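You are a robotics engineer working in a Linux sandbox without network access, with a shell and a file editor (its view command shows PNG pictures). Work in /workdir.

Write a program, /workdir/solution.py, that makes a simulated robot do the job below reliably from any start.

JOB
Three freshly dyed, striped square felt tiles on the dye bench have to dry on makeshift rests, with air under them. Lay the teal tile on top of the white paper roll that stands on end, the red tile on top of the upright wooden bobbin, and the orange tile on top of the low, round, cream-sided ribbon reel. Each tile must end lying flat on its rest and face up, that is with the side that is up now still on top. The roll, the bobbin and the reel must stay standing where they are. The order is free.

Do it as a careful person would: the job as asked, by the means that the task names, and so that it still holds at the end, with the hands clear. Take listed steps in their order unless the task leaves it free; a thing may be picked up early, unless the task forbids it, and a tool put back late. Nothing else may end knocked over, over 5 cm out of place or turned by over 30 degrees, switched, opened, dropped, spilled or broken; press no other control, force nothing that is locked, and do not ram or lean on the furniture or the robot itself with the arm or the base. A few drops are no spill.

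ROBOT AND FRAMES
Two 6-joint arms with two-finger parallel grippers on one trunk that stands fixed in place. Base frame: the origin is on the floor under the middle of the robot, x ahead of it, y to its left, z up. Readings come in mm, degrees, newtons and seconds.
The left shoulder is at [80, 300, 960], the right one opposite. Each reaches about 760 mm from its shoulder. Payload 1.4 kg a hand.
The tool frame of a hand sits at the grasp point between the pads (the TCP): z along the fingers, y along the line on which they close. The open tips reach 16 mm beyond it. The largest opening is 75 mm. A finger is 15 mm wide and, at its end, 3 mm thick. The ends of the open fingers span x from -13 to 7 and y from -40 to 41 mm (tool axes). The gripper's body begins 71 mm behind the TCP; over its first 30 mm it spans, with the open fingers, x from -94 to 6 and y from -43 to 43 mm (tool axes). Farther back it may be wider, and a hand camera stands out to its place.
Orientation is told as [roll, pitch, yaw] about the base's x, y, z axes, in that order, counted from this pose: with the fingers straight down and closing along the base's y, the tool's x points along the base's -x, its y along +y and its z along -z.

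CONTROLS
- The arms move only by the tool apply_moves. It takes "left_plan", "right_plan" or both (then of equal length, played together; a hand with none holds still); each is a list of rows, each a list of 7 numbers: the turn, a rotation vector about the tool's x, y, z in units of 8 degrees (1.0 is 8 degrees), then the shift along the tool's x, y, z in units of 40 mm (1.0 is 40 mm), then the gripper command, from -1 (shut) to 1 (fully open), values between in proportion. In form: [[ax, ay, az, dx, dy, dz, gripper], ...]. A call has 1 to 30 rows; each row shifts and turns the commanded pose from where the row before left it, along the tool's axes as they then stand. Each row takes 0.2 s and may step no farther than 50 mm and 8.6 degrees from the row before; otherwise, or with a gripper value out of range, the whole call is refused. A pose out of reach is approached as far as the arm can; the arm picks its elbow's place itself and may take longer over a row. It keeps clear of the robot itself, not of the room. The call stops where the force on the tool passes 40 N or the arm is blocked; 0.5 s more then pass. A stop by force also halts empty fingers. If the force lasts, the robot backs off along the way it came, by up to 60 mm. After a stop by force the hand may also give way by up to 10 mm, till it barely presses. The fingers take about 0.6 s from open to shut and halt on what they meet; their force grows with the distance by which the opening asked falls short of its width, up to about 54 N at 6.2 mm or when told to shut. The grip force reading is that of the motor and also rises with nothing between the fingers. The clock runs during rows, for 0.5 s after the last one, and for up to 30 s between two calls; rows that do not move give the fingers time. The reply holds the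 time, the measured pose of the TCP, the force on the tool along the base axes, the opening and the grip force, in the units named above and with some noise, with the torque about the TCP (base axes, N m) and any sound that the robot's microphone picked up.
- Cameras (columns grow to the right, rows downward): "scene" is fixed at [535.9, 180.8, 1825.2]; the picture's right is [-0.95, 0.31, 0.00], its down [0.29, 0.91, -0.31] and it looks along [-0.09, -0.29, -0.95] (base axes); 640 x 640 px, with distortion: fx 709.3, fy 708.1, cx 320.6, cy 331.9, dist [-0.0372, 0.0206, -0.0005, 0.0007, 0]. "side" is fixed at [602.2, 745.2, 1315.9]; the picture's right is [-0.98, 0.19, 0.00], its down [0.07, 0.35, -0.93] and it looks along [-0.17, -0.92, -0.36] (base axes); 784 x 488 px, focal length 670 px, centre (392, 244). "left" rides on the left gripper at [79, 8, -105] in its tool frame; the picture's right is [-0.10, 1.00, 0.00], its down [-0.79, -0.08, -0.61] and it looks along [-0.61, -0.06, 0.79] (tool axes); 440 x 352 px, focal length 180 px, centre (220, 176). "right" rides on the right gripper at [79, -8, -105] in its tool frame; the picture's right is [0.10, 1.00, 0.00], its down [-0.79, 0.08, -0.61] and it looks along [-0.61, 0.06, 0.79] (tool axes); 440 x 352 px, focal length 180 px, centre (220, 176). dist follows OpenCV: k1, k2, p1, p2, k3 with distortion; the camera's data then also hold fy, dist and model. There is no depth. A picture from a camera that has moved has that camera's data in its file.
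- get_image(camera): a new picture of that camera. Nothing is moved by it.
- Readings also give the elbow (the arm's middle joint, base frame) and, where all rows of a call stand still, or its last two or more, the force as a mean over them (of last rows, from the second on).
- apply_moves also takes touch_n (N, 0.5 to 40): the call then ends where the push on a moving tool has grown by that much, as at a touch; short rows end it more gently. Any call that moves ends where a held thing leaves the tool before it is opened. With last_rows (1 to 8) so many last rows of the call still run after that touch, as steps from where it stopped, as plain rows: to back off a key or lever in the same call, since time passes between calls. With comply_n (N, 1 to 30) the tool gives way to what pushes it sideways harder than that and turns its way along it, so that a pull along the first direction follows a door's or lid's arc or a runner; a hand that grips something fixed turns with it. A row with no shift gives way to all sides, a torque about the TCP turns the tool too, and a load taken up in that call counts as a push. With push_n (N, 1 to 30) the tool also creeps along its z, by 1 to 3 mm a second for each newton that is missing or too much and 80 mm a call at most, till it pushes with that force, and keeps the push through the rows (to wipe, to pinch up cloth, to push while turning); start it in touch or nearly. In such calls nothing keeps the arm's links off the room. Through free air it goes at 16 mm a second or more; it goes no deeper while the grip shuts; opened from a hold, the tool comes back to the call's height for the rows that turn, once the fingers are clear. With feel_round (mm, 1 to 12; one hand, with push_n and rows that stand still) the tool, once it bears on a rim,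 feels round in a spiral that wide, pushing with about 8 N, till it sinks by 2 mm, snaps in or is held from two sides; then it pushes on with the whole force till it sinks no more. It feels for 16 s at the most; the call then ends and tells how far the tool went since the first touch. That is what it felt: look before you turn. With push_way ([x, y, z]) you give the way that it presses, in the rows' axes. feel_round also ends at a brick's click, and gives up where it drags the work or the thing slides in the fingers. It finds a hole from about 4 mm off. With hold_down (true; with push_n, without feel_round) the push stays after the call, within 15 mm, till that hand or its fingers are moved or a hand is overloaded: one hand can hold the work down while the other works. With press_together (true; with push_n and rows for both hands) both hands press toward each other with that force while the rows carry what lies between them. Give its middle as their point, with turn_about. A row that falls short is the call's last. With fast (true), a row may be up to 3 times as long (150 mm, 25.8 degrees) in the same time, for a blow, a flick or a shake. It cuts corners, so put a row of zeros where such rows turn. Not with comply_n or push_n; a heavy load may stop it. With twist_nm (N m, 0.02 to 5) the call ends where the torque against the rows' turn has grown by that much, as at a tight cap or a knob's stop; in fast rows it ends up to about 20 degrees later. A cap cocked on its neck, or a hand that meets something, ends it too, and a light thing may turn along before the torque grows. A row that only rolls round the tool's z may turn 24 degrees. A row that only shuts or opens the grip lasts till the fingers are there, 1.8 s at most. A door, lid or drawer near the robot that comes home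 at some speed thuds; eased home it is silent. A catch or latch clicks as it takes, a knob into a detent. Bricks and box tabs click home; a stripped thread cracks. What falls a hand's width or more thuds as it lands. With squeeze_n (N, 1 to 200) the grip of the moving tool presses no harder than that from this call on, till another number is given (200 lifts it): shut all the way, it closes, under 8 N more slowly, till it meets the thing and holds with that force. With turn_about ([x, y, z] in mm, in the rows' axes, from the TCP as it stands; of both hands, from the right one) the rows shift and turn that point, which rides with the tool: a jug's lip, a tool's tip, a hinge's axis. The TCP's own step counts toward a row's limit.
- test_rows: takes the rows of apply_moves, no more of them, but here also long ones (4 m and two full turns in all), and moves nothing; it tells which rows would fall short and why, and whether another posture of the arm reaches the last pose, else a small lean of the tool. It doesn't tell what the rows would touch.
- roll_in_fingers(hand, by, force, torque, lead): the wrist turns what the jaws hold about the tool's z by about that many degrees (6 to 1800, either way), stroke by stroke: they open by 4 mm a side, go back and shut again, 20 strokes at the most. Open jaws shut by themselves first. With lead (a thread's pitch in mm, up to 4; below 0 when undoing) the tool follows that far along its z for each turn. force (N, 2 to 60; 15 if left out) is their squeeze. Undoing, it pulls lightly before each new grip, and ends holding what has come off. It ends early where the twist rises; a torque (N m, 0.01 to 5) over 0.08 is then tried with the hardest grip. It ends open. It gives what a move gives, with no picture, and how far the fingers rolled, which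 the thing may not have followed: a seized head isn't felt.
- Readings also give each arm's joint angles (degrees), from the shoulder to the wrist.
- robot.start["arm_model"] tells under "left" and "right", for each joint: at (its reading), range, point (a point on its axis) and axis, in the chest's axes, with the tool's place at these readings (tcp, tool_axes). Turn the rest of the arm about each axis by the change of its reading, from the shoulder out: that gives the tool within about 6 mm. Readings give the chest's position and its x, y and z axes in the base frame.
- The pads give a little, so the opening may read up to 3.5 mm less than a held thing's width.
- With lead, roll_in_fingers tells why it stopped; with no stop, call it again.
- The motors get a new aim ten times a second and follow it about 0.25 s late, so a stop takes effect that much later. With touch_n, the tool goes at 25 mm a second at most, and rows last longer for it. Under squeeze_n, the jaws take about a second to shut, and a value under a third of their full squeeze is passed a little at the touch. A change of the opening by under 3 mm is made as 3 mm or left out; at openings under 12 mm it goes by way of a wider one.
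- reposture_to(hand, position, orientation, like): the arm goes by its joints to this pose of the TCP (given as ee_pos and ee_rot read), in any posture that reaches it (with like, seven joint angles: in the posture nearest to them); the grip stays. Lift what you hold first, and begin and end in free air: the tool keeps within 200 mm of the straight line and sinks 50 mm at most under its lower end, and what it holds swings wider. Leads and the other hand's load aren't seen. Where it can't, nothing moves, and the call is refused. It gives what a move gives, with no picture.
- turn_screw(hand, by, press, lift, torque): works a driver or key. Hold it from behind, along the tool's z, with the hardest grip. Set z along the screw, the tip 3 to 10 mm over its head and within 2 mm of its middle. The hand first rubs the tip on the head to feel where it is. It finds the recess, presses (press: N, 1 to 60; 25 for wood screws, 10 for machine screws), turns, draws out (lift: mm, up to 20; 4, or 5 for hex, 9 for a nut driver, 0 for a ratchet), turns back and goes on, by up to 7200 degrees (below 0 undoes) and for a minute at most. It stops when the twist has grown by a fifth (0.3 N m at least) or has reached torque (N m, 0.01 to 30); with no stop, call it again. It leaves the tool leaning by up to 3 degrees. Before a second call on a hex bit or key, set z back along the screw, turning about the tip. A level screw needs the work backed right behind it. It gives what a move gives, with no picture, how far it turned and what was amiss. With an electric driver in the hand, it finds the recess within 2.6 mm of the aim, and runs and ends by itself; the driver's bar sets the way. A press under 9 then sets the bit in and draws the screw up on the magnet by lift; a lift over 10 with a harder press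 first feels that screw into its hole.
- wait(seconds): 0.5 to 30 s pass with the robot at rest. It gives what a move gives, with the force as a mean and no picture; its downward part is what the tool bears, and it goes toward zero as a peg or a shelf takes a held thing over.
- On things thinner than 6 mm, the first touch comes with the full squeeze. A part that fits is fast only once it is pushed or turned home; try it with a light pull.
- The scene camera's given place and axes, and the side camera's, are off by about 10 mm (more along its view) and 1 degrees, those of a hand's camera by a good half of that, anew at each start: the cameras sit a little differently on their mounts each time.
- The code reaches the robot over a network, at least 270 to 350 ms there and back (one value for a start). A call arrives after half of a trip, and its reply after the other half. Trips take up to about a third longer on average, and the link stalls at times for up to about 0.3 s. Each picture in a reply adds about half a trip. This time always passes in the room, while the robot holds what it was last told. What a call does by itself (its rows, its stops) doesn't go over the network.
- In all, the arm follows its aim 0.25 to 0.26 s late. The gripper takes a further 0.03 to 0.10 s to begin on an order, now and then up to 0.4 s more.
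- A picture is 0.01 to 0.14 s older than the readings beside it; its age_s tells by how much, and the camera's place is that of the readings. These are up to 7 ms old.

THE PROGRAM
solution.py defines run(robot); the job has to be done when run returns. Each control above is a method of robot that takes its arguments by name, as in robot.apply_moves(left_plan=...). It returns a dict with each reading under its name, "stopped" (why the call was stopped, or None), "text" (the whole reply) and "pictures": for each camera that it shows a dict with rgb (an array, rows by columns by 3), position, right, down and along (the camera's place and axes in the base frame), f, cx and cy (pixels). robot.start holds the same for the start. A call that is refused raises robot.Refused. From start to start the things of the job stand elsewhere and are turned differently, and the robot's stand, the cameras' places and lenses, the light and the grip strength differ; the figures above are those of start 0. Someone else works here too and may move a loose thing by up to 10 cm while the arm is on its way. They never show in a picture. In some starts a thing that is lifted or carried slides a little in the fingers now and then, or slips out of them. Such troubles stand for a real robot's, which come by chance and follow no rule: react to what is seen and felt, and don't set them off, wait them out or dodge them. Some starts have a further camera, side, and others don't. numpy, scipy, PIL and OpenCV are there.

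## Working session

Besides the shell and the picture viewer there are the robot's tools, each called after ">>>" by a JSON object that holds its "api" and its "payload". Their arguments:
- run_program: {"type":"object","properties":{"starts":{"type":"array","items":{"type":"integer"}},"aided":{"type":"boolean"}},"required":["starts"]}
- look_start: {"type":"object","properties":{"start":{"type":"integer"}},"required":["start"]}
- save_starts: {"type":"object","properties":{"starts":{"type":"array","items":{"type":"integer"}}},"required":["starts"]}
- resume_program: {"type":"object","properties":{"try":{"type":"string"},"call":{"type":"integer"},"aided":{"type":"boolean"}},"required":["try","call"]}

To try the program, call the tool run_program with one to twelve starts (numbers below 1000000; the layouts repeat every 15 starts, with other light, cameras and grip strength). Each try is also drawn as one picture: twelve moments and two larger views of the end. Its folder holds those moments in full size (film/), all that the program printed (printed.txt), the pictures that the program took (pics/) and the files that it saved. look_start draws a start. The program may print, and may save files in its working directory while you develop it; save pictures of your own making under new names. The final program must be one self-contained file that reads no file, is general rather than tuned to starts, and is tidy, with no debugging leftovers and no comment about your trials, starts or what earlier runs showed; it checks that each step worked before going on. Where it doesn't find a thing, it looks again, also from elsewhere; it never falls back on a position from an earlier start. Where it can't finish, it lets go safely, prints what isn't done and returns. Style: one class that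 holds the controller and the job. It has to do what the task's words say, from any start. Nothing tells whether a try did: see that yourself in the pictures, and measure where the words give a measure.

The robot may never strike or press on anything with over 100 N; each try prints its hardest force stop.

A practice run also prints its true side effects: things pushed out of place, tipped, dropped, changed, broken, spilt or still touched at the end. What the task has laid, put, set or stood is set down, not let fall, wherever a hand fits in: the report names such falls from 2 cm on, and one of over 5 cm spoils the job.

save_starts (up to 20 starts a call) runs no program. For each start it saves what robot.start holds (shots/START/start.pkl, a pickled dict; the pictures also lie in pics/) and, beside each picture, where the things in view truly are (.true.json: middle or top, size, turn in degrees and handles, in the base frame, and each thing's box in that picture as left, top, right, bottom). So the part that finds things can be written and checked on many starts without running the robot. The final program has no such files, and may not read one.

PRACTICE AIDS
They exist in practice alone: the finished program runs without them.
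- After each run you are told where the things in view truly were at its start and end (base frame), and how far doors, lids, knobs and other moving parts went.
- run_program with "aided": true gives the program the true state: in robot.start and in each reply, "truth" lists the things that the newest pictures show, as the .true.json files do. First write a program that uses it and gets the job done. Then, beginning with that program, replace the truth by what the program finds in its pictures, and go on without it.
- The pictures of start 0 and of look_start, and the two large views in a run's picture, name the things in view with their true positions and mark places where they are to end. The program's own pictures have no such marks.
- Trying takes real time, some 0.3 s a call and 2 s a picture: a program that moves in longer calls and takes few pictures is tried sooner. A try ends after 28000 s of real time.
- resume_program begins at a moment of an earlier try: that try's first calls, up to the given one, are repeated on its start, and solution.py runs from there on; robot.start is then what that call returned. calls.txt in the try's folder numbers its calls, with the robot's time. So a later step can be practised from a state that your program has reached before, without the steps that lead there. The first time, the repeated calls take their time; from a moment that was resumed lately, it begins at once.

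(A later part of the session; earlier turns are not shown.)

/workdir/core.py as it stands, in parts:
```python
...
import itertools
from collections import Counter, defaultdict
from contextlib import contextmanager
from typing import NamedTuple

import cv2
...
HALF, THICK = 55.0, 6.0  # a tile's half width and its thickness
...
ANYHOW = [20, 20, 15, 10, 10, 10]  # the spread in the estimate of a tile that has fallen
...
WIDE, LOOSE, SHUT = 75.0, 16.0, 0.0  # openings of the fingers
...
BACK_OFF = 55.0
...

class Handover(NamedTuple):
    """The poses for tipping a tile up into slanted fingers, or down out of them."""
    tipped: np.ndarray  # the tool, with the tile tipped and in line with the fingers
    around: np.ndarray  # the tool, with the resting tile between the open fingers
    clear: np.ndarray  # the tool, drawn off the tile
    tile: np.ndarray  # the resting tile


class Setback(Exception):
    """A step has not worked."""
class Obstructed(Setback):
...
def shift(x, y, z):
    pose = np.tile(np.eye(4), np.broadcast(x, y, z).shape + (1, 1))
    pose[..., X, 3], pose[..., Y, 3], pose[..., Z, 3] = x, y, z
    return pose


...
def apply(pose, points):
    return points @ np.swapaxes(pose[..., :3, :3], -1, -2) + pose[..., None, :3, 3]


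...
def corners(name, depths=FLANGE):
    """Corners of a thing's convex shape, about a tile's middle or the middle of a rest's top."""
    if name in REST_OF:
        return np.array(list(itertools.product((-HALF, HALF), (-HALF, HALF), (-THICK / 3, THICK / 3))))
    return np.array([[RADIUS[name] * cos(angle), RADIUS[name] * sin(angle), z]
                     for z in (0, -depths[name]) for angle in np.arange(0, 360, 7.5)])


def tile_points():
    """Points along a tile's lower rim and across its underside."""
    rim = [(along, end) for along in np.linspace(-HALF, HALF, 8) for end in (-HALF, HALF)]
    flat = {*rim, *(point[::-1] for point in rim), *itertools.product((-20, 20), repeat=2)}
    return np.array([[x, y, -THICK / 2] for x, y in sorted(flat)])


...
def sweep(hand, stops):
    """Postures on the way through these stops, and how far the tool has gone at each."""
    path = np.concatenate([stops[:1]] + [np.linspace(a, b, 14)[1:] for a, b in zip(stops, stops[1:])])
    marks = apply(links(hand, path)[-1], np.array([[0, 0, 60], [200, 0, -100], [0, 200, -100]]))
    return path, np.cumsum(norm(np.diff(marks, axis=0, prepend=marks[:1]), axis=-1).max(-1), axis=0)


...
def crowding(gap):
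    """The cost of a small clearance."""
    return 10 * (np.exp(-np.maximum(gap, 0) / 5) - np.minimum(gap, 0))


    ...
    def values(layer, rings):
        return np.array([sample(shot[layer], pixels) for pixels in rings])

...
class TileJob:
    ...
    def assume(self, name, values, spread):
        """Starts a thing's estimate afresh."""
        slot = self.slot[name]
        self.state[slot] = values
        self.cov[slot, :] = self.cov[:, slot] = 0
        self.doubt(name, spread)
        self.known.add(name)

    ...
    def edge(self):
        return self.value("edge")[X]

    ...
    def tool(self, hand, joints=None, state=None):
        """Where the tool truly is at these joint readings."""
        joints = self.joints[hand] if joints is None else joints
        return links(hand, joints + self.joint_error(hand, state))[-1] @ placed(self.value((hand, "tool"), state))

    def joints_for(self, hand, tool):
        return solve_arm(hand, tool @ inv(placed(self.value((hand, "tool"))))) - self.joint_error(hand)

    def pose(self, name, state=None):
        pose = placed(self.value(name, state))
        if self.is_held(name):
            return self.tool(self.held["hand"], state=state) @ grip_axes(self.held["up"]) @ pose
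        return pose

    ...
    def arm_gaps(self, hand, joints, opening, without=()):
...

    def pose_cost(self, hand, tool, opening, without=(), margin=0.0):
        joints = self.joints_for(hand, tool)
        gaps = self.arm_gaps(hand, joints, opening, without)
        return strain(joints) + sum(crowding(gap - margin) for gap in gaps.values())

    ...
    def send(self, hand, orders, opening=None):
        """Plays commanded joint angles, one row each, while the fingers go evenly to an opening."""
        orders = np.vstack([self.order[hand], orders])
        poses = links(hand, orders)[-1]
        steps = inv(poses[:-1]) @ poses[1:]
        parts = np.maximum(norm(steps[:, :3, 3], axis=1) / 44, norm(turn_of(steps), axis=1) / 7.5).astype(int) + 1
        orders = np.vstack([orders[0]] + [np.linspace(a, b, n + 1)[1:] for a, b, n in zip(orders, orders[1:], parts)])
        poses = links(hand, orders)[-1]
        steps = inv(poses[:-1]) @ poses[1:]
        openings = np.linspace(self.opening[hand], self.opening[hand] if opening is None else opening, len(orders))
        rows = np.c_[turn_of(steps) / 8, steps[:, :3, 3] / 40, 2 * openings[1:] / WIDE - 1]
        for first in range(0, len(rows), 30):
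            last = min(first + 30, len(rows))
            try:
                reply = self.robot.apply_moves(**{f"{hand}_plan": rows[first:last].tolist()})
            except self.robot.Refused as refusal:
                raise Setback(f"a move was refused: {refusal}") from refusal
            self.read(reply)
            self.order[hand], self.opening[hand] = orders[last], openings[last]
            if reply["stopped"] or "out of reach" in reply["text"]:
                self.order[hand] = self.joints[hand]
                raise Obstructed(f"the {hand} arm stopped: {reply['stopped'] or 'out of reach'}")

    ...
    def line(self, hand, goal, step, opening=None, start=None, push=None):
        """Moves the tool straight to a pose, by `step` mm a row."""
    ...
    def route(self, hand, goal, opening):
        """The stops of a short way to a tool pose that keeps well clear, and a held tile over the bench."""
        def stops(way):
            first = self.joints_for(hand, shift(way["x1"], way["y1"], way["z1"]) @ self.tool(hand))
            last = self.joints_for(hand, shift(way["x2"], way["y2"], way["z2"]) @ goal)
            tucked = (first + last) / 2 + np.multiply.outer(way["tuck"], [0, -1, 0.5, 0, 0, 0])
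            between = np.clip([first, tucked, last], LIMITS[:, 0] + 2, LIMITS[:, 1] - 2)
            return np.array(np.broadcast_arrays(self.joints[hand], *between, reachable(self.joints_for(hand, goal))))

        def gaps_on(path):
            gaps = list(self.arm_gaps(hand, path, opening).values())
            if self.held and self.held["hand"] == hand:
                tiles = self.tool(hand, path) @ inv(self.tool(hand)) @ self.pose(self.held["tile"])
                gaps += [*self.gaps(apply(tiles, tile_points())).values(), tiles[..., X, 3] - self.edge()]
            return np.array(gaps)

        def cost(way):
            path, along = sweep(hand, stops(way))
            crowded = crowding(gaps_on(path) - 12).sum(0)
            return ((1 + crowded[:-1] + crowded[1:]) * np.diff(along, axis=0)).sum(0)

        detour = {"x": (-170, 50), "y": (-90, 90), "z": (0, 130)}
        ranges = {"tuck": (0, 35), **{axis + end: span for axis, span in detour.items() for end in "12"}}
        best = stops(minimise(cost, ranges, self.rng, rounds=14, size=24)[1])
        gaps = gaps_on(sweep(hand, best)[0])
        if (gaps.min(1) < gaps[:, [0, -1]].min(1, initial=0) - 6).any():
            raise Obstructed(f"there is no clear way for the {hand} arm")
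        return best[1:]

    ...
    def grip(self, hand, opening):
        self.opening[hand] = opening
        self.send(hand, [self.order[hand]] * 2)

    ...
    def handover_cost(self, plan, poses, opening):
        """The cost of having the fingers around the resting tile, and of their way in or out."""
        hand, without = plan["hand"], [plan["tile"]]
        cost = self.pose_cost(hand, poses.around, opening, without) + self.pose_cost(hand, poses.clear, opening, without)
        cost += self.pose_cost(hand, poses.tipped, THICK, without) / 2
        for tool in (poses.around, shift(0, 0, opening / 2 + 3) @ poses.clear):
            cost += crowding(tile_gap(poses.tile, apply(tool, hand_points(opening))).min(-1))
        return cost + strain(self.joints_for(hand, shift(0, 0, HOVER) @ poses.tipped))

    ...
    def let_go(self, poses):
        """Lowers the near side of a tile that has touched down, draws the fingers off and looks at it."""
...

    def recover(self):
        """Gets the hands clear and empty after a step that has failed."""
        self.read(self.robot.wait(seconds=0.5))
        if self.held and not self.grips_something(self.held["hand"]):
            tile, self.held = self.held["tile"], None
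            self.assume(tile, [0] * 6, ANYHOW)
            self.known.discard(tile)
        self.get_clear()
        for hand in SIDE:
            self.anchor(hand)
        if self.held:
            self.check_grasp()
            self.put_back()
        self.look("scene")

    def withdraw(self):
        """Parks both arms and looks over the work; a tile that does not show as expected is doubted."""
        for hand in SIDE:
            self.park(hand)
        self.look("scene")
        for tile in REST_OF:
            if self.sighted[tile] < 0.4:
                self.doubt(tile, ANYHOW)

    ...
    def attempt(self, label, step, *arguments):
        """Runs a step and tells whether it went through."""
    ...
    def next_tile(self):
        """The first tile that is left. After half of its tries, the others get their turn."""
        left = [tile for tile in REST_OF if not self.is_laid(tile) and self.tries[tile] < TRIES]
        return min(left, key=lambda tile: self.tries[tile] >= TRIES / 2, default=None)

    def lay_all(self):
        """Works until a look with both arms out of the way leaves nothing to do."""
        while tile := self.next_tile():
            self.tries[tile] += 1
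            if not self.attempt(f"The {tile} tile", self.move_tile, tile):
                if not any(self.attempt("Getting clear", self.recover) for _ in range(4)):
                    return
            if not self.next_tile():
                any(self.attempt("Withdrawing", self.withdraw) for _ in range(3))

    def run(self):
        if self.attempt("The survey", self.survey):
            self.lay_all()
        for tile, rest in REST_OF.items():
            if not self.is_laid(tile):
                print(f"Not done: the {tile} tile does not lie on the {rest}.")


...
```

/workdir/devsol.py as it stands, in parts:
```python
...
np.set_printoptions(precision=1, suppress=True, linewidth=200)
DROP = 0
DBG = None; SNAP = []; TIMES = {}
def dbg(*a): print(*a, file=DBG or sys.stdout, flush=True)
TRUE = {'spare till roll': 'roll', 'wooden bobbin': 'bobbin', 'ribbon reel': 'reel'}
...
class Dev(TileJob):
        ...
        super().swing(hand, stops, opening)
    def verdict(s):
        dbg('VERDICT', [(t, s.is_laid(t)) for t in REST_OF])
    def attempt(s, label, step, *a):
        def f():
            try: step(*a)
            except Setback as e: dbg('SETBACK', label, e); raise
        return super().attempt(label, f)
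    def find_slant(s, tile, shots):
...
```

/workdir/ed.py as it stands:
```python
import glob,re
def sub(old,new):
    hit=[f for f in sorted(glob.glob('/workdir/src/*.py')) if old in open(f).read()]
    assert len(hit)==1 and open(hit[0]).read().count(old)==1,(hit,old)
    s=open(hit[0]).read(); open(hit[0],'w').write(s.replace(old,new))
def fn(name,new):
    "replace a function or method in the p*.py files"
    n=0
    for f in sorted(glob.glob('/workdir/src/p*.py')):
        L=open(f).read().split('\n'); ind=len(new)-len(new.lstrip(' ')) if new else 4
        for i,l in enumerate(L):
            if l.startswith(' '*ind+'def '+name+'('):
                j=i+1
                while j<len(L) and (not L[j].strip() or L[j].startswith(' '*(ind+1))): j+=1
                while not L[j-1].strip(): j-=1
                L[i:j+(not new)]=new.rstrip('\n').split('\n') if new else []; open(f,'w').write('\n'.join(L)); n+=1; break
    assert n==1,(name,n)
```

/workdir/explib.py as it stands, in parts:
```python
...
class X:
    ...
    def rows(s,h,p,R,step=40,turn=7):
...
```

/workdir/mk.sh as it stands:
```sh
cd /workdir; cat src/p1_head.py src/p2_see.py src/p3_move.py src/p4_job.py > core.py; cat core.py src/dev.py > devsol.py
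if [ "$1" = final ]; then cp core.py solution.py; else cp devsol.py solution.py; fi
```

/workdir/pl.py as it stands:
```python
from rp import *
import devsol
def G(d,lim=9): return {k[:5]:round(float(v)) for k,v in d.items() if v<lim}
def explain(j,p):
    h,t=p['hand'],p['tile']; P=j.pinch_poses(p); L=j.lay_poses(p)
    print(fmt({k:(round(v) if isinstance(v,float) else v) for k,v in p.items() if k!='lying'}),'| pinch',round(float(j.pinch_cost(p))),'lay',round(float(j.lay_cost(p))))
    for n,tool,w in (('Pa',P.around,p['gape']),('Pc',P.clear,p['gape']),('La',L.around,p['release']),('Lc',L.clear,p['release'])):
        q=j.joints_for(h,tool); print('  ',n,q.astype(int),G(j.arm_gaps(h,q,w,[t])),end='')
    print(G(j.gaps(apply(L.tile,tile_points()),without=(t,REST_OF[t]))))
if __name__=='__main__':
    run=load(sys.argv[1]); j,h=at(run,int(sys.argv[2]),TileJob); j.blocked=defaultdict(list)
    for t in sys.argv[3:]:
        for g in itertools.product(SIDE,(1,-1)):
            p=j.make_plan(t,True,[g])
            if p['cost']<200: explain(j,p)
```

```bash
cd /workdir && python pl.py 021_start38 16 teal red 2>&1 | cut -c1-260; python pl.py 021_start38 7 orange 2>&1 | cut -c1-260;  python pl.py 021_start40 7 orange 2>&1 | cut -c1-260
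```

```text
teal left 1 360 -293 104 38 43 -85 21 56 35 -32 11 -1 3 41 42 14 | pinch 9 lay 5
   Pa [  64   45  102  -35   72 -100] {}   Pc [ 66  40 112 -41  74 -99] {'trunk': 6}   La [ 52  66  56 -21 111 -89] {}   Lc [ 57  60  68 -27 116 -88] {}{}
teal left -1 357 -279 62 59 19 -43 30 56 35 5 10 -1 4 32 -34 15 | pinch 8 lay 7
   Pa [ 69  41  99 -17 113 100] {}   Pc [ 72  37 106 -20 116 102] {}   La [ 54  72  44  -7 148 103] {}   Lc [ 56  57  72 -19 151 104] {}{}
teal right 1 354 -279 -13 35 -49 32 44 56 35 2 16 -1 1 45 -5 17 | pinch 13 lay 3
   Pa [-14 -20 159   7  60  48] {}   Pc [-22 -29 162  16  56  40] {}   La [ 19  29 118 -41 106  92] {}   Lc [ 22  21 131 -46 109  93] {}{}
teal right -1 353 -280 69 59 31 -50 38 55 35 4 13 -1 3 38 -8 16 | pinch 11 lay 5
   Pa [ 46   9 134  38 146   4] {}   Pc [ 53  10 134  47 144  17] {}   La [ 20  30 127 -58 105 -89] {}   Lc [ 24  23 140 -64 109 -88] {}{}
red left 1 355 20 -66 53 -23 27 39 56 35 -35 5 0 1 46 30 14 | pinch 11 lay 1
   Pa [ 69  39  87  60 142   7] {}   Pc [ 74  40  86  66 141  14] {'trunk': 7}   La [ 32  37 117 -58  88 -93] {}   Lc [ 36  30 130 -64  92 -93] {}{}
red left -1 358 -76 4 40 43 -43 29 56 35 -20 4 -1 -1 45 1 8 | pinch 7 lay 1
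   Pa [ 57  17 142 -39 104  94] {}   Pc [ 61  13 149 -40 108  96] {'trunk': 8}   La [ 37  40 111 -58 108  88] {}   Lc [ 39  33 126 -65 110  88] {}{}
red right 1 358 -53 -84 45 -39 45 36 56 35 48 4 -1 0 46 -4 10 | pinch 9 lay 1
   Pa [ 36  -5 158 -27  83  81] {}   Pc [ 38 -14 165 -24  85  82] {}   La [ 18  36 115 -57  60  84] {}   Lc [ 14  30 128 -63  56  84] {}{}
red right -1 360 -103 4 39 47 -43 32 56 35 -17 4 -1 -1 46 11 9 | pinch 8 lay 1
   Pa [ 64  35 100  65 148  25] {}   Pc [ 70  37  99  72 146  34] {'trunk': 9}   La [ 45  47  98 -53 152 -88] {}   Lc [ 51  41 109 -58 158 -87] {}{}
orange left 1 351 257 -41 63 -3 42 30 54 35 -8 18 -1 0 31 -7 18 | pinch 9 lay 8
   Pa [ 52  17 129  41 151   5] {}   Pc [ 60  19 128  53 149  19] {}   La [ 31  35 116 -42 113 -86] {}   Lc [ 33  28 130 -48 115 -85] {}{}
orange left -1 350 178 43 64 3 -43 39 56 35 8 18 -1 0 30 11 21 | pinch 12 lay 8
   Pa [-12 -15 159   2  52  43] {}   Pc [-19 -23 163  12  48  34] {}   La [ 28  33 118 -39 125  99] {}   Lc [ 35  28 127 -41 131 102] {}{}
orange right 1 352 252 -42 61 -8 42 30 56 35 5 19 -3 0 30 -44 19 | pinch 9 lay 10
   Pa [ 68  35 108 -22 113 101] {}   Pc [ 72  31 115 -24 116 103] {}   La [ 45  49  84 -20 128 103] {}   Lc [ 51  48  85 -17 133 107] {}{}
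orange right -1 357 256 -84 52 -38 85 23 55 35 22 18 -2 0 31 -13 19 | pinch 11 lay 8
   Pa [  63   37  115  -43   69 -101] {'bench': 9}   Pc [  65   33  124  -48   71 -100] {'trunk': 6}   La [ 50  56  74 -24 117 -83] {}   Lc [ 54  48  90 -32 121 -82] {}{}
orange left 1 359 246 -85 50 -44 47 39 56 35 1 18 -2 1 30 6 18 | pinch 10 lay 8
   Pa [ 45   9 132  38 138   5] {}   Pc [ 53  10 132  47 137  17] {}   La [ 18  26 132 -49 105 -81] {}   Lc [ 23  19 144 -54 110 -80] {}{}
orange left -1 360 246 -1 45 48 -38 43 56 36 -12 18 -3 -2 31 13 21 | pinch 13 lay 9
   Pa [-14 -20 160   3  51  50] {}   Pc [-22 -28 164  14  47  41] {}   La [ 12  27 134 -55  88  91] {}   Lc [ 14  20 147 -61  90  92] {}{}
orange right 1 360 246 -87 48 -46 48 35 56 35 14 18 -2 1 31 -7 18 | pinch 10 lay 8
   Pa [ 66  38 101 -11 106  99] {}   Pc [ 69  33 109 -14 109 101] {}   La [ 52  63  61 -10 128 103] {}   Lc [ 56  54  78 -17 132 105] {}{}
orange right -1 360 128 -38 58 11 0 38 56 35 29 19 -3 -2 32 -50 24 | pinch 12 lay 10
   Pa [ 75  47  76  39 140 -23] {}   Pc [ 79  46  76  44 141 -17] {'trunk': 5}   La [ 50  56  76 -21 110 -84] {'bench': 9}   Lc [ 56  52  82 -23 115 -82] {'bench': 9}{}
```

```bash
cd /workdir && cat > e.py <<'EOF'
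from ed import *
sub('''from collections import Counter, defaultdict
from contextlib import contextmanager
from typing import NamedTuple
''','''from collections import Counter, defaultdict, namedtuple
from contextlib import contextmanager
''')
sub('''

class Handover(NamedTuple):
    """The poses for tipping a tile up into slanted fingers, or down out of them."""
    tipped: np.ndarray  # the tool, with the tile tipped and in line with the fingers
    around: np.ndarray  # the tool, with the resting tile between the open fingers
    clear: np.ndarray  # the tool, drawn off the tile
    tile: np.ndarray  # the resting tile
''','''
# The poses for tipping a tile up into slanted fingers, or down out of them.
Handover = namedtuple("Handover", [
    "tipped",  # the tool, with the tile tipped and in line with the fingers
    "around",  # the tool, with the resting tile between the open fingers
    "clear",  # the tool, drawn off the tile
    "tile"])  # the resting tile
''')
sub('''        return np.array(list(itertools.product((-HALF, HALF), (-HALF, HALF), (-THICK / 3, THICK / 3))))
''','''        shown = THICK / 3  # only part of the shaded rim shows the tile's colour
        return np.array(list(itertools.product((-HALF, HALF), (-HALF, HALF), (-shown, shown))))
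''')
sub('''        cost = self.pose_cost(hand, poses.around, opening, without) + self.pose_cost(hand, poses.clear, opening, without)
''','''        cost = sum(self.pose_cost(hand, tool, opening, without) for tool in (poses.around, poses.clear))
''')
sub('''            try:
                reply = self.robot.apply_moves(**{f"{hand}_plan": rows[first:last].tolist()})
            except self.robot.Refused as refusal:
                raise Setback(f"a move was refused: {refusal}") from refusal
''','''            reply = self.robot.apply_moves(**{f"{hand}_plan": rows[first:last].tolist()})
''')
sub('''        def gaps_on(path):
            gaps = list(self.arm_gaps(hand, path, opening).values())
            if self.held and self.held["hand"] == hand:
                tiles = self.tool(hand, path) @ inv(self.tool(hand)) @ self.pose(self.held["tile"])
                gaps += [*self.gaps(apply(tiles, tile_points())).values(), tiles[..., X, 3] - self.edge()]
            return np.array(gaps)

''','')
sub('''crowding(gaps_on(path) - 12)''','''crowding(self.path_gaps(hand, path, opening) - 12)''')
sub('''        gaps = gaps_on(sweep(hand, best)[0])''','''        gaps = self.path_gaps(hand, sweep(hand, best)[0], opening)''')
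sub('''    def pose_cost(self''','''    def path_gaps(self, hand, path, opening):
        """The clearances of an arm and of the tile it holds, and how far that is inside the bench's edge."""
        gaps = list(self.arm_gaps(hand, path, opening).values())
        if self.held and self.held["hand"] == hand:
            tiles = self.tool(hand, path) @ inv(self.tool(hand)) @ self.pose(self.held["tile"])
            gaps += [*self.gaps(apply(tiles, tile_points())).values(), tiles[..., X, 3] - self.edge()]
        return np.array(gaps)

    def pose_cost(self''')
fn('attempt','''    def attempt(self, label, step, *arguments, times=1):
        """Runs a step, so many times at most, and tells whether it went through."""
        for _ in range(times):
            try:
                step(*arguments)
                return True
            except (Setback, self.robot.Refused) as trouble:
                print(f"{label}: {trouble}.")
        return False
''')
fn('lay_all','''    def lay_all(self):
        """Works until a look with both arms out of the way leaves nothing to do."""
        while tile := self.next_tile():
            self.tries[tile] += 1
            moved = self.attempt(f"The {tile} tile", self.move_tile, tile)
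            if not moved and not self.attempt("Getting clear", self.recover, times=4):
                self.attempt("Letting go", self.give_up, times=2)
                return
            if not self.next_tile():
                self.attempt("Withdrawing", self.withdraw, times=3)
''')
sub('''    def withdraw(self):''','''    def give_up(self):
        """Lowers a held tile as far as there is room, lets go of it there and takes the arms away."""
        if self.held:
            hand = self.held["hand"]
            tools = shift(0, 0, -np.arange(0, 300, 3)) @ self.tool(hand)
            free = self.path_gaps(hand, self.joints_for(hand, tools), LOOSE).min(0) > 0
            self.line(hand, tools[free.argmin()], 4)
            self.grip(hand, LOOSE)
            self.lose_tile()
            self.line(hand, self.tool(hand) @ shift(0, 0, -BACK_OFF), 6)
        self.withdraw()

    def withdraw(self):''')
sub('''            tile, self.held = self.held["tile"], None
            self.assume(tile, [0] * 6, ANYHOW)
            self.known.discard(tile)
''','''            self.lose_tile()
''')
sub('''    def recover(self):''','''    def lose_tile(self):
        """Notes that the tile has left the fingers and has to be sought."""
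        tile, self.held = self.held["tile"], None
        self.assume(tile, [0] * 6, ANYHOW)
        self.known.discard(tile)

    def recover(self):''')
sub('''        if self.attempt("The survey", self.survey):''','''        if self.attempt("The survey", self.survey, times=2):''')
sub('''    def attempt(s, label, step, *a):''','''    def attempt(s, label, step, *a, times=1):''')
sub('''        return super().attempt(label, f)''','''        return super().attempt(label, f, times=times)''')
# test hooks for put_back / give_up
sub('''DROP = 0
''','''DROP = 0
FAIL = 1
''')
sub('''    def verdict(s):''','''    def let_go(s, poses):
        if FAIL and poses.tile[2, 3] > 890 and s.tries[s.held['tile']] == 1: raise Setback('test failure')
        super().let_go(poses)
    def put_back(s):
        if FAIL and s.held['tile'] == 'red' and s.edge() < 350: raise Setback('test failure of put_back')
        super().put_back()
    def verdict(s):''')
EOF
python e.py && sh mk.sh && awk 'length>120{print FILENAME": "FNR": "length": "$0}' core.py; python -c "import devsol"
```

```text
(no output)
```

>>> {"api": "run_program", "payload": {"starts": [53,45,47,58], "aided": true}}

```text
start 53: the program ran to its end; ended at 640 s after 278 calls; force stops 0; side effects: none; picture: runs/024_start53/film.png
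truly, at the start (base frame, mm): felted coaster middle [439.0, -290.0, 883.0], turned -71.0 degrees; spare till roll middle [633.0, -178.0, 905.0], turned -108.0 degrees; felted coaster middle [479.0, -73.0, 883.0], turned 51.0 degrees; wooden bobbin middle [596.0, -25.0, 915.0], turned 178.0 degrees; felted coaster middle [392.0, 259.0, 883.0], turned -179.0 degrees; ribbon reel middle [641.0, 102.0, 893.0], turned 45.0 degrees; sponge middle [420.0, -550.0, 896.0]; wool skein middle [410.0, 450.0, 900.0], turned 90.0 degrees; wool skein middle [475.0, 450.0, 900.0], turned 90.0 degrees; indigo vat start key middle [556.0, 275.0, 929.0], slid to -0.0 (shut 0.0, open 6.0); dye bench undyed drawer middle [530.0, 300.0, 743.0], slid to 0.0 (shut 0.0, open 328.0); indigo vat power switch middle [555.0, 470.0, 929.0], turned to -12.0 degrees (shut -12.0, open 12.0); dye bench indigo drawer middle [530.0, 300.0, 618.0], slid to 0.0 (shut 0.0, open 328.0); drying cabinet door middle [537.0, -425.0, 1093.0], turned to 0.0 degrees (shut 0.0, open 105.0); indigo vat middle [670.0, 370.0, 965.0], turned -90.0 degrees; indigo vat lid middle [699.0, 370.0, 1057.0], turned to -0.0 degrees (shut 0.0, open 95.0)
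truly, at the end (base frame, mm): felted coaster middle [635.0, -177.0, 933.0], turned -94.0 degrees; spare till roll middle [633.0, -178.0, 905.0], turned -108.0 degrees; felted coaster middle [596.0, -14.0, 953.0], turned 40.0 degrees; wooden bobbin middle [600.0, -29.0, 915.0], turned 173.0 degrees; felted coaster middle [644.0, 102.0, 909.0], turned -130.0 degrees; ribbon reel middle [641.0, 102.0, 893.0], turned 45.0 degrees; wool skein middle [410.0, 450.0, 900.0], turned 90.0 degrees; wool skein middle [475.0, 450.0, 900.0], turned 90.0 degrees; sponge middle [420.0, -550.0, 896.0]; drying cabinet door middle [537.0, -425.0, 1093.0], turned to 0.0 degrees (shut 0.0, open 105.0); indigo vat start key middle [556.0, 275.0, 929.0], slid to -0.0 (shut 0.0, open 6.0); indigo vat power switch middle [555.0, 470.0, 929.0], turned to -12.0 degrees (shut -12.0, open 12.0); dye bench undyed drawer middle [530.0, 300.0, 743.0], slid to 0.0 (shut 0.0, open 328.0)
truly, parts that move: indigo vat start key slides from 0 (shut) to 6 (open) mm: -0 at the start, -0 to -0 on the way, -0 at the end; dye bench undyed drawer slides from 0 (shut) to 328 (open) mm: 0 at the start, 0 to 0 on the way, 0 at the end; indigo vat power switch turns from -12 (shut) to 12 (open) degrees: -12 at the start, -12 to -12 on the way, -12 at the end; dye bench indigo drawer slides from 0 (shut) to 328 (open) mm: 0 at the start, 0 to 0 on the way, 0 at the end; drying cabinet door turns from 0 (shut) to 105 (open) degrees: 0 at the start, 0 to 0 on the way, 0 at the end; indigo vat lid turns from 0 (shut) to 95 (open) degrees: -0 at the start, -0 to -0 on the way, -0 at the end; drying cabinet start key slides from 0 (shut) to 6 (open) mm: -0 at the start, -0 to -0 on the way, -0 at the end; drying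 cabinet power switch turns from -12 (shut) to 12 (open) degrees: -12 at the start, -12 to -12 on the way, -12 at the end
The orange tile: test failure.
The teal tile: test failure.
The red tile: test failure.
Getting clear: test failure of put_back.
Getting clear: test failure of put_back.
Getting clear: test failure of put_back.
Getting clear: test failure of put_back.
Not done: the red tile does not lie on the bobbin.

start 45: the program ran to its end; ended at 498 s after 206 calls; force stops 0; side effects: none; picture: runs/024_start45/film.png
truly, at the start (base frame, mm): felted coaster middle [450.0, -217.0, 883.0], turned -99.0 degrees; spare till roll middle [693.0, -109.0, 905.0], turned 25.0 degrees; felted coaster middle [437.0, -53.0, 883.0], turned -100.0 degrees; wooden bobbin middle [613.0, -121.0, 915.0], turned -160.0 degrees; felted coaster middle [443.0, 116.0, 883.0], turned 133.0 degrees; ribbon reel middle [594.0, 90.0, 893.0], turned -145.0 degrees; wool skein middle [460.0, 450.0, 900.0], turned 90.0 degrees; wool skein middle [525.0, 450.0, 900.0], turned 90.0 degrees; sponge middle [470.0, -550.0, 896.0]; indigo vat start key middle [606.0, 275.0, 929.0], slid to -0.0 (shut 0.0, open 6.0); dye bench undyed drawer middle [580.0, 300.0, 743.0], slid to 0.0 (shut 0.0, open 328.0); indigo vat power switch middle [605.0, 470.0, 929.0], turned to -12.0 degrees (shut -12.0, open 12.0); drying cabinet door middle [587.0, -425.0, 1093.0], turned to 0.0 degrees (shut 0.0, open 105.0); dye bench indigo drawer middle [580.0, 300.0, 618.0], slid to 0.0 (shut 0.0, open 328.0); indigo vat middle [720.0, 370.0, 965.0], turned -90.0 degrees
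truly, at the end (base frame, mm): felted coaster middle [451.0, -218.0, 883.0], turned -99.0 degrees; spare till roll middle [693.0, -109.0, 905.0], turned 25.0 degrees; felted coaster middle [614.0, -119.0, 953.0], turned -171.0 degrees; wooden bobbin middle [613.0, -121.0, 915.0], turned -160.0 degrees; felted coaster middle [594.0, 91.0, 909.0], turned 100.0 degrees; ribbon reel middle [594.0, 90.0, 893.0], turned -145.0 degrees; wool skein middle [460.0, 450.0, 900.0], turned 90.0 degrees; sponge middle [470.0, -550.0, 896.0]; wool skein middle [525.0, 450.0, 900.0], turned 90.0 degrees; drying cabinet door middle [587.0, -425.0, 1093.0], turned to 0.0 degrees (shut 0.0, open 105.0); indigo vat start key middle [606.0, 275.0, 929.0], slid to -0.0 (shut 0.0, open 6.0)
truly, parts that move: indigo vat start key slides from 0 (shut) to 6 (open) mm: -0 at the start, -0 to -0 on the way, -0 at the end; dye bench undyed drawer slides from 0 (shut) to 328 (open) mm: 0 at the start, 0 to 0 on the way, 0 at the end; indigo vat power switch turns from -12 (shut) to 12 (open) degrees: -12 at the start, -12 to -12 on the way, -12 at the end; drying cabinet door turns from 0 (shut) to 105 (open) degrees: 0 at the start, 0 to 0 on the way, 0 at the end; dye bench indigo drawer slides from 0 (shut) to 328 (open) mm: 0 at the start, 0 to 0 on the way, 0 at the end; indigo vat lid turns from 0 (shut) to 95 (open) degrees: -0 at the start, -0 to -0 on the way, -0 at the end
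The orange tile: test failure.
The teal tile: there is no room to take it or to lay it.
The teal tile: there is no room to take it or to lay it.
The teal tile: there is no room to take it or to lay it.
The red tile: test failure.
The teal tile: there is no room to take it or to lay it.
The teal tile: there is no room to take it or to lay it.
The teal tile: there is no room to take it or to lay it.
Not done: the teal tile does not lie on the roll.

start 47: the program ran to its end; ended at 620 s after 285 calls; force stops 0; side effects: none; picture: runs/024_start47/film.png
truly, at the start (base frame, mm): felted coaster middle [496.0, -209.0, 883.0], turned 106.0 degrees; spare till roll middle [645.0, -142.0, 905.0], turned 133.0 degrees; felted coaster middle [431.0, 13.0, 883.0], turned 172.0 degrees; wooden bobbin middle [596.0, -43.0, 915.0], turned 99.0 degrees; felted coaster middle [439.0, 196.0, 883.0], turned -51.0 degrees; ribbon reel middle [689.0, 180.0, 893.0], turned 130.0 degrees; wool skein middle [460.0, 500.0, 900.0], turned 90.0 degrees; sponge middle [470.0, -500.0, 896.0]; wool skein middle [525.0, 500.0, 900.0], turned 90.0 degrees; indigo vat start key middle [606.0, 325.0, 929.0], slid to -0.0 (shut 0.0, open 6.0); dye bench undyed drawer middle [580.0, 350.0, 743.0], slid to 0.0 (shut 0.0, open 328.0); drying cabinet door middle [587.0, -375.0, 1093.0], turned to 0.0 degrees (shut 0.0, open 105.0); indigo vat power switch middle [605.0, 520.0, 929.0], turned to -12.0 degrees (shut -12.0, open 12.0); dye bench indigo drawer middle [580.0, 350.0, 618.0], slid to 0.0 (shut 0.0, open 328.0); indigo vat middle [720.0, 420.0, 965.0], turned -90.0 degrees
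truly, at the end (base frame, mm): felted coaster middle [644.0, -141.0, 933.0], turned 89.0 degrees; spare till roll middle [645.0, -142.0, 905.0], turned 133.0 degrees; felted coaster middle [599.0, -43.0, 953.0], turned 142.0 degrees; wooden bobbin middle [595.0, -43.0, 915.0], turned 98.0 degrees; felted coaster middle [688.0, 182.0, 909.0], turned -75.0 degrees; ribbon reel middle [689.0, 180.0, 893.0], turned 130.0 degrees; wool skein middle [460.0, 500.0, 900.0], turned 90.0 degrees; sponge middle [470.0, -500.0, 896.0]; wool skein middle [525.0, 500.0, 900.0], turned 90.0 degrees; drying cabinet door middle [587.0, -375.0, 1093.0], turned to 0.0 degrees (shut 0.0, open 105.0); indigo vat start key middle [606.0, 325.0, 929.0], slid to -0.0 (shut 0.0, open 6.0)
truly, parts that move: indigo vat start key slides from 0 (shut) to 6 (open) mm: -0 at the start, -0 to -0 on the way, -0 at the end; dye bench undyed drawer slides from 0 (shut) to 328 (open) mm: 0 at the start, 0 to 0 on the way, 0 at the end; drying cabinet door turns from 0 (shut) to 105 (open) degrees: 0 at the start, 0 to 0 on the way, 0 at the end; indigo vat power switch turns from -12 (shut) to 12 (open) degrees: -12 at the start, -12 to -12 on the way, -12 at the end; dye bench indigo drawer slides from 0 (shut) to 328 (open) mm: 0 at the start, 0 to 0 on the way, 0 at the end; indigo vat lid turns from 0 (shut) to 95 (open) degrees: -0 at the start, -0 to -0 on the way, -0 at the end; drying cabinet start key slides from 0 (shut) to 6 (open) mm: -0 at the start, -0 to -0 on the way, -0 at the end; drying cabinet power switch turns from -12 (shut) to 12 (open) degrees: -12 at the start, -12 to -12 on the way, -12 at the end
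The orange tile: test failure.
The teal tile: test failure.
The red tile: test failure.

start 58: the program ran to its end; ended at 718 s after 299 calls; force stops 0; side effects: none; picture: runs/024_start58/film.png
truly, at the start (base frame, mm): felted coaster middle [427.0, -244.0, 883.0], turned -92.0 degrees; spare till roll middle [617.0, -147.0, 905.0], turned -39.0 degrees; felted coaster middle [493.0, -56.0, 883.0], turned -130.0 degrees; wooden bobbin middle [690.0, -155.0, 915.0], turned -96.0 degrees; felted coaster middle [471.0, 224.0, 883.0], turned -6.0 degrees; ribbon reel middle [686.0, 67.0, 893.0], turned 146.0 degrees; wool skein middle [460.0, 450.0, 900.0], turned 90.0 degrees; wool skein middle [525.0, 450.0, 900.0], turned 90.0 degrees; sponge middle [470.0, -550.0, 896.0]; indigo vat start key middle [606.0, 275.0, 929.0], slid to -0.0 (shut 0.0, open 6.0); dye bench undyed drawer middle [580.0, 300.0, 743.0], slid to 0.0 (shut 0.0, open 328.0); indigo vat power switch middle [605.0, 470.0, 929.0], turned to -12.0 degrees (shut -12.0, open 12.0); drying cabinet door middle [587.0, -425.0, 1093.0], turned to 0.0 degrees (shut 0.0, open 105.0); dye bench indigo drawer middle [580.0, 300.0, 618.0], slid to 0.0 (shut 0.0, open 328.0); indigo vat middle [720.0, 370.0, 965.0], turned -90.0 degrees
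truly, at the end (base frame, mm): felted coaster middle [606.0, -146.0, 933.0], turned -94.0 degrees; spare till roll middle [617.0, -147.0, 905.0], turned -39.0 degrees; felted coaster middle [697.0, -153.0, 953.0], turned 149.0 degrees; wooden bobbin middle [690.0, -155.0, 915.0], turned -95.0 degrees; felted coaster middle [686.0, 68.0, 909.0], turned -80.0 degrees; ribbon reel middle [686.0, 67.0, 893.0], turned 146.0 degrees; wool skein middle [472.0, 480.0, 900.0], turned 89.0 degrees; sponge middle [470.0, -550.0, 896.0]; wool skein middle [525.0, 450.0, 900.0], turned 90.0 degrees; drying cabinet door middle [587.0, -425.0, 1093.0], turned to 0.0 degrees (shut 0.0, open 105.0); indigo vat start key middle [606.0, 275.0, 929.0], slid to -0.0 (shut 0.0, open 6.0)
truly, parts that move: indigo vat start key slides from 0 (shut) to 6 (open) mm: -0 at the start, -0 to -0 on the way, -0 at the end; dye bench undyed drawer slides from 0 (shut) to 328 (open) mm: 0 at the start, 0 to 0 on the way, 0 at the end; indigo vat power switch turns from -12 (shut) to 12 (open) degrees: -12 at the start, -12 to -12 on the way, -12 at the end; drying cabinet door turns from 0 (shut) to 105 (open) degrees: 0 at the start, 0 to 0 on the way, 0 at the end; dye bench indigo drawer slides from 0 (shut) to 328 (open) mm: 0 at the start, 0 to 0 on the way, 0 at the end; indigo vat lid turns from 0 (shut) to 95 (open) degrees: -0 at the start, -0 to -0 on the way, -0 at the end; dye bench cochineal drawer slides from 0 (shut) to 328 (open) mm: 0 at the start, 0 to 0 on the way, 0 at the end; drying cabinet power switch turns from -12 (shut) to 12 (open) degrees: -12 at the start, -12 to -12 on the way, -12 at the end
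The orange tile: test failure.
The teal tile: test failure.
The red tile: test failure.
```

```bash
cd /workdir && grep -n "^PLAN teal" runs/024_start45/dbg.txt | cut -c1-260 | head -3; grep -n "look" runs/024_start45/dbg.txt | sed -n '7p;24,28p' | cut -c1-200; echo; grep -n "^PLAN\|STROKE\|SETBACK" runs/024_start58/dbg.txt | cut -c1-250
```

```text
106:PLAN teal right -1 x=398.7 y=-217.3 turn=19.8 ahead=63.0 beside=-30.7 pinch_heading=-28.1 pinch_tilt=23.2 gape=55.0 run_up=36.5 lay_heading=1.1 lay_tilt=12.0 off_x=-9.2 off_y=-1.9 release=41.3 veer=-17.8 cost=192.5 6.6s
109:PLAN teal left -1 x=400.7 y=-205.1 turn=20.3 ahead=63.2 beside=-27.8 pinch_heading=-28.6 pinch_tilt=25.5 gape=56.0 run_up=37.7 lay_heading=0.6 lay_tilt=9.8 off_x=-9.3 off_y=-1.9 release=35.8 veer=-13.7 cost=194.2 7.3s
112:PLAN teal right 1 x=404.8 y=-306.4 turn=-47.5 ahead=57.1 beside=-19.3 pinch_heading=39.2 pinch_tilt=29.1 gape=56.0 run_up=51.5 lay_heading=-21.5 lay_tilt=12.1 off_x=-9.3 off_y=-1.8 release=42.9 veer=10.5 cost=192.6 6.8s
25:  look6 sr ora 2,1 (1.0) tea 1,2 (1.0) red 1,1 (1.0) ree 1,2 (0.7) rol 1,2 (0.9) bob 0,2 (0.8) edge 380.9 (0.5) 0.4s
96:  look23 sl ora* 1,3,-1 (0.7) tea 1,3 (1.0) red 0,2 (1.0) ree 0,3 (0.4) rol 0,4 (0.9) bob -0,4 (0.8) edge 380.6 (0.0) 1.0s
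98:  look24 sl ora* 2,3 (0.7) tea 1,3 (1.0) red 0,2 (1.0) ree 0,3 (0.2) rol 0,4 (0.9) bob 0,4 (0.8) edge 380.7 (0.0) 0.9s
104:  look25 sl ora 2,3,-2 (1.0) tea 1,3 (1.0) red 0,2 (1.0) ree 0,4 (0.0) rol 0,4 (0.9) bob -0,4 (0.8) edge 380.6 (0.2) 1.1s
108:  look26 s ora 1,3 (1.0) tea 1,3 (1.0) red 0,2 (1.0) ree 0,4 (0.0) rol 0,4 (0.9) bob -0,4 (0.8) edge 380.7 (0.0) 0.5s
111:  look27 s ora 1,3 (1.0) tea 1,3 (1.0) red 0,2 (1.0) ree 0,4 (0.0) rol 0,4 (0.9) bob -0,4 (0.8) edge 380.7 (0.0) 0.4s

37:PLAN orange right -1 x=404.9 y=219.0 turn=-88.1 ahead=47.4 beside=-43.4 pinch_heading=81.8 pinch_tilt=18.5 gape=56.0 run_up=55.4 lay_heading=13.5 lay_tilt=18.4 off_x=-1.7 off_y=1.1 release=30.5 veer=10.9 cost=12.1 4.3s
38:STROKE orange left dx=20.7 dy=-0.6 lean=7.6 roll=-47.3 cost=1.3
51:PLAN orange right -1 x=407.6 y=220.6 turn=-92.7 ahead=43.2 beside=-47.4 pinch_heading=85.0 pinch_tilt=17.8 gape=55.9 run_up=55.2 lay_heading=20.1 lay_tilt=18.4 off_x=-1.5 off_y=0.7 release=30.4 veer=-26.8 cost=12.1 2.3s
71:SETBACK The orange tile test failure
92:PLAN orange right -1 x=407.3 y=243.6 turn=-98.3 ahead=38.0 beside=-49.2 pinch_heading=81.9 pinch_tilt=17.5 gape=42.7 run_up=54.9 lay_heading=18.7 lay_tilt=18.4 off_x=-1.6 off_y=1.3 release=30.4 veer=-20.3 cost=29.8 6.8s
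93:PLAN orange right -1 x=405.3 y=363.6 turn=-100.3 ahead=36.9 beside=-50.0 pinch_heading=83.9 pinch_tilt=14.1 gape=56.0 run_up=53.6 lay_heading=20.8 lay_tilt=18.4 off_x=-1.8 off_y=1.2 release=30.9 veer=-25.8 cost=11.3 2.7s
121:PLAN teal left 1 x=401.5 y=-246.4 turn=79.3 ahead=37.3 beside=37.9 pinch_heading=-80.9 pinch_tilt=20.1 gape=55.7 run_up=55.9 lay_heading=-85.0 lay_tilt=13.3 off_x=-10.4 off_y=0.9 release=37.1 veer=49.8 cost=20.1 8.7s
122:STROKE teal right dx=17.9 dy=0.1 lean=3.7 roll=40.0 cost=1.0
135:PLAN teal left 1 x=399.8 y=-248.0 turn=79.4 ahead=34.7 beside=37.7 pinch_heading=-80.7 pinch_tilt=19.4 gape=55.9 run_up=59.8 lay_heading=-85.3 lay_tilt=12.6 off_x=-10.8 off_y=1.2 release=36.3 veer=48.6 cost=20.7 2.7s
151:SETBACK The teal tile test failure
163:PLAN teal right 1 x=402.6 y=-398.9 turn=-0.8 ahead=47.8 beside=31.8 pinch_heading=0.0 pinch_tilt=27.8 gape=56.0 run_up=44.2 lay_heading=-5.6 lay_tilt=10.3 off_x=-10.5 off_y=1.4 release=43.8 veer=7.4 cost=19.8 4.7s
164:PLAN teal right 1 x=401.2 y=-398.6 turn=-6.4 ahead=50.2 beside=25.7 pinch_heading=5.6 pinch_tilt=27.4 gape=55.9 run_up=44.4 lay_heading=0.3 lay_tilt=12.2 off_x=-10.2 off_y=0.9 release=46.0 veer=10.0 cost=19.8 2.2s
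186:PLAN red left 1 x=411.6 y=-41.7 turn=-63.1 ahead=57.5 beside=-28.0 pinch_heading=23.4 pinch_tilt=30.4 gape=56.0 run_up=40.2 lay_heading=-64.3 lay_tilt=12.7 off_x=-0.6 off_y=0.5 release=45.9 veer=30.6 cost=12.8 6.8s
187:STROKE red right dx=19.8 dy=-3.1 lean=16.6 roll=39.2 cost=1.4
203:PLAN red left 1 x=410.4 y=-42.5 turn=-56.8 ahead=58.9 beside=-22.3 pinch_heading=21.5 pinch_tilt=29.0 gape=56.0 run_up=45.3 lay_heading=-70.0 lay_tilt=8.7 off_x=0.9 off_y=1.6 release=45.1 veer=38.1 cost=13.0 2.8s
220:SETBACK The red tile test failure
232:PLAN red left 1 x=407.5 y=110.4 turn=-70.8 ahead=54.7 beside=-34.7 pinch_heading=24.8 pinch_tilt=27.6 gape=56.0 run_up=43.3 lay_heading=-58.0 lay_tilt=14.8 off_x=-1.0 off_y=1.9 release=44.6 veer=17.7 cost=11.7 6.9s
233:STROKE red left dx=15.1 dy=-1.1 lean=5.9 roll=0.7 cost=0.1
246:PLAN red left 1 x=407.5 y=111.0 turn=-67.0 ahead=58.1 beside=-30.1 pinch_heading=19.8 pinch_tilt=28.2 gape=56.0 run_up=46.5 lay_heading=-62.3 lay_tilt=13.8 off_x=-0.4 off_y=2.5 release=45.8 veer=26.9 cost=11.8 2.7s
```

```bash
cd /workdir && cat tt.py; cat t6.py; cat rp.py
```

```text
from rp import *
# truth changes over a run
log,snap,_=load(sys.argv[1]); last={}; idx={i:k for k,(i,_,_) in enumerate(snap)}
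for i,(n,k,o) in enumerate(log):
    if n=='get_image' and k['camera']=='scene':
        T=o['truth']; T=T['things'] if isinstance(T,dict) else T; c=0; out=[]
        for a in T:
            nm=TRUE.get(a['name'])
            if a['name']=='felted coaster': nm=['teal','red','orange'][c]; c+=1
            if nm and (len(sys.argv)<3 or nm in sys.argv[2]):
                v=[int(x) for x in (*a['centre'],a['yaw'],a['tilt'])]
                if last.get(nm,v)!=v: out.append(f'{nm} {v}')
                last[nm]=v
        if out: print(idx.get(i),*out)
from rp import *
import pickle,os
class S(TileJob):
    def map_clutter(s,shots): s.shots=shots
def get(r):
    f=f'/workdir/v/survey_{r}.pkl'
    if not os.path.exists(f):
        log,_,_=load(r); j=S(Play(log)); j.survey(); d=dict(j.__dict__); del d['robot']; pickle.dump((d,log[0][2]),open(f,'wb'))
    d,st=pickle.load(open(f,'rb')); j=TileJob.__new__(TileJob); j.__dict__.update(d); return j,st
if __name__=='__main__':
    ims=[]
    for r in sys.argv[1:]:
        j,st=get(r); t=time.time(); j.map_clutter(j.shots); print(round(time.time()-t,1),j.edge())
        row=[]
        for lev in (0,5,8,11,16,25):
            im=cv2.cvtColor((np.where(j.clutter[:,:,lev]<0,60,230)).astype(np.uint8),cv2.COLOR_GRAY2BGR); im=cv2.resize(im,None,fx=2,fy=2,interpolation=0)
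            for n in RADIUS: c=(j.value(n)[:2]-MAP_ORIGIN[:2])/2.5; cv2.circle(im,(int(c[1]),int(c[0])),int(RADIUS[n]/2.5),(255,0,0),1)
            T=st['truth']; T=T['things'] if isinstance(T,dict) else T
            y0=[a for a in T if a['name']=='indigo vat'][0]['centre'][1]-370; e=380 if j.edge()>355 else 330
            c=(np.array([e+410,y0-70])-MAP_ORIGIN[:2])/2.5; cv2.circle(im,(int(c[1]),int(c[0])),18,(0,200,0),1)
            c=(np.array([e+192,y0-260])-MAP_ORIGIN[:2])/2.5; cv2.rectangle(im,(int(c[1]),int(c[0])),(0,300),(0,0,255),1)
            c=(np.array([e+195,y0+225])-MAP_ORIGIN[:2])/2.5; cv2.rectangle(im,(int(c[1]),int(c[0])),(600,300),(0,0,255),1)
            im=im[::-1,::-1][:220,60:500].copy(); cv2.putText(im,f'{r} z{lev*10}',(3,212),0,.4,(0,0,255)); row.append(im)
        ims.append(np.vstack([np.hstack(row[:3]),np.hstack(row[3:])]))
    cv2.imwrite('v/a.png',np.vstack(ims))
from devsol import *
import glob,os
def load(d):
    d='/workdir/runs/'+d; L=pickle.load(open(d+'/log.pkl','rb'))
    log,snap,cl=L if isinstance(L,tuple) else (L,[],None)
    fs=[f for f in sorted(glob.glob(d+'/pics/*.png'),key=lambda f:int(os.path.basename(f).split('_')[0])) if not os.path.basename(f).startswith('000')]
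    for (n,k,o),f in zip([l for l in log if l[0]=='get_image'],fs): assert k['camera'] in f; o['pictures'][k['camera']]['file']=f
    return log,snap,cl
class Play:
    class Refused(Exception): pass
    def __init__(s,log,i=1): s.log=log; s.i=i; s.start=log[0][2]
    def __getattr__(s,name):
        def f(**k):
            n,kk,o=s.log[s.i]; s.i+=1; assert n==name,(n,name)
            if n=='get_image': p=o['pictures'][k['camera']]; o={**o,'pictures':{k['camera']:{**p,'rgb':cv2.imread(p['file'])[...,::-1].copy()}}}
            return o
        return f
def at(run,k,cls=Dev):
    log,snap,cl=run; i,hands,st=snap[k]; j=cls(Rec(Play(log,i))); j.__dict__.update(pickle.loads(st)); j.clutter=None if cl is None else cl.astype(np.float32); return j,hands
def draw(j,shot,sc=1.5):
    im=(255*(shot['rgb'][...,::-1]/255)**.7).astype(np.uint8); im=cv2.resize(im,None,fx=sc,fy=sc,interpolation=cv2.INTER_CUBIC)
    for n in j.known:
        o=j.outline(shot,n)
        if o:
            px,f=trace(shot,'wood' if n=='edge' else n,o[1],o[2],3)[:2]
            for p,ok in zip(o[1][::2],f[::2]): cv2.circle(im,tuple(np.round((p+.5)*sc-.5).astype(int)),1,(0,255,0) if ok else (255,0,255),-1)
    return im
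def show(d,ks,cols=2):
    run=load(d); ims=[]
    for k in ks:
        j,h=at(run,k); shots=j.look(*h); row=[]
        c=project(shots[0],apply(inv(j.camera(shots[0])),(j.tool(h[-1])@shift(0,0,30))[None,:3,3] if h[-1] in SIDE else np.array([[600,0,900.]])))[0]
        row.append(cv2.getRectSubPix(draw(j,shots[0],1.1),(330,352),tuple(float(v) for v in c*1.1)))
        row.append(draw(j,shots[-1],1) if h[-1] in SIDE else np.zeros((352,440,3),np.uint8)); ims.append(np.hstack(row)); cv2.putText(ims[-1],str(k),(3,15),0,.6,(0,255,255))
    while len(ims)%cols: ims.append(ims[0]*0)
    cv2.imwrite('/workdir/v/a.png',np.vstack([np.hstack(ims[i:i+cols]) for i in range(0,len(ims),cols)]))
if __name__=='__main__': show(sys.argv[1],list(map(int,sys.argv[2:])))
```

```bash
cd /workdir && python pl.py 024_start45 26 teal 2>&1 | cut -c1-330; python t6.py 024_start45 024_start58
```

```text
teal left -1 398 -204 27 63 -18 -35 25 55 35 -6 14 -9 -2 43 -24 193 | pinch 9 lay 184
   Pa [ 58  31 122 -38 108  98] {}   Pc [ 61  28 129 -40 112 100] {}   La [ 37  52  80 -27 118  96] {'bobbi': 6}   Lc [ 38  42 100 -37 119  97] {}{'clutt': 0, 'bobbi': -7}
teal right 1 402 -217 -47 59 -20 39 29 53 41 -22 13 -9 -2 39 -10 191 | pinch 7 lay 184
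   Pa [-17  -1 160 -24  43  54] {}   Pc [-25 -10 165 -13  38  45] {}   La [ 31  45  93 -27 141 108] {'bobbi': 9}   Lc [ 37  41 100 -26 147 112] {}{'clutt': 0, 'bobbi': -7}
teal right -1 400 -190 16 60 -34 -24 24 53 37 5 12 -9 -2 45 -44 192 | pinch 11 lay 181
   Pa [ 55  22 128   7 154 -22] {}   Pc [ 62  22 126  22 155  -7] {}   La [ 31  44  99 -40 116 -82] {'bobbi': 8}   Lc [ 38  41 104 -42 122 -80] {}{'clutt': 0, 'bobbi': -7}
1.8 380.92761477891565
1.3 381.69972630441464
```

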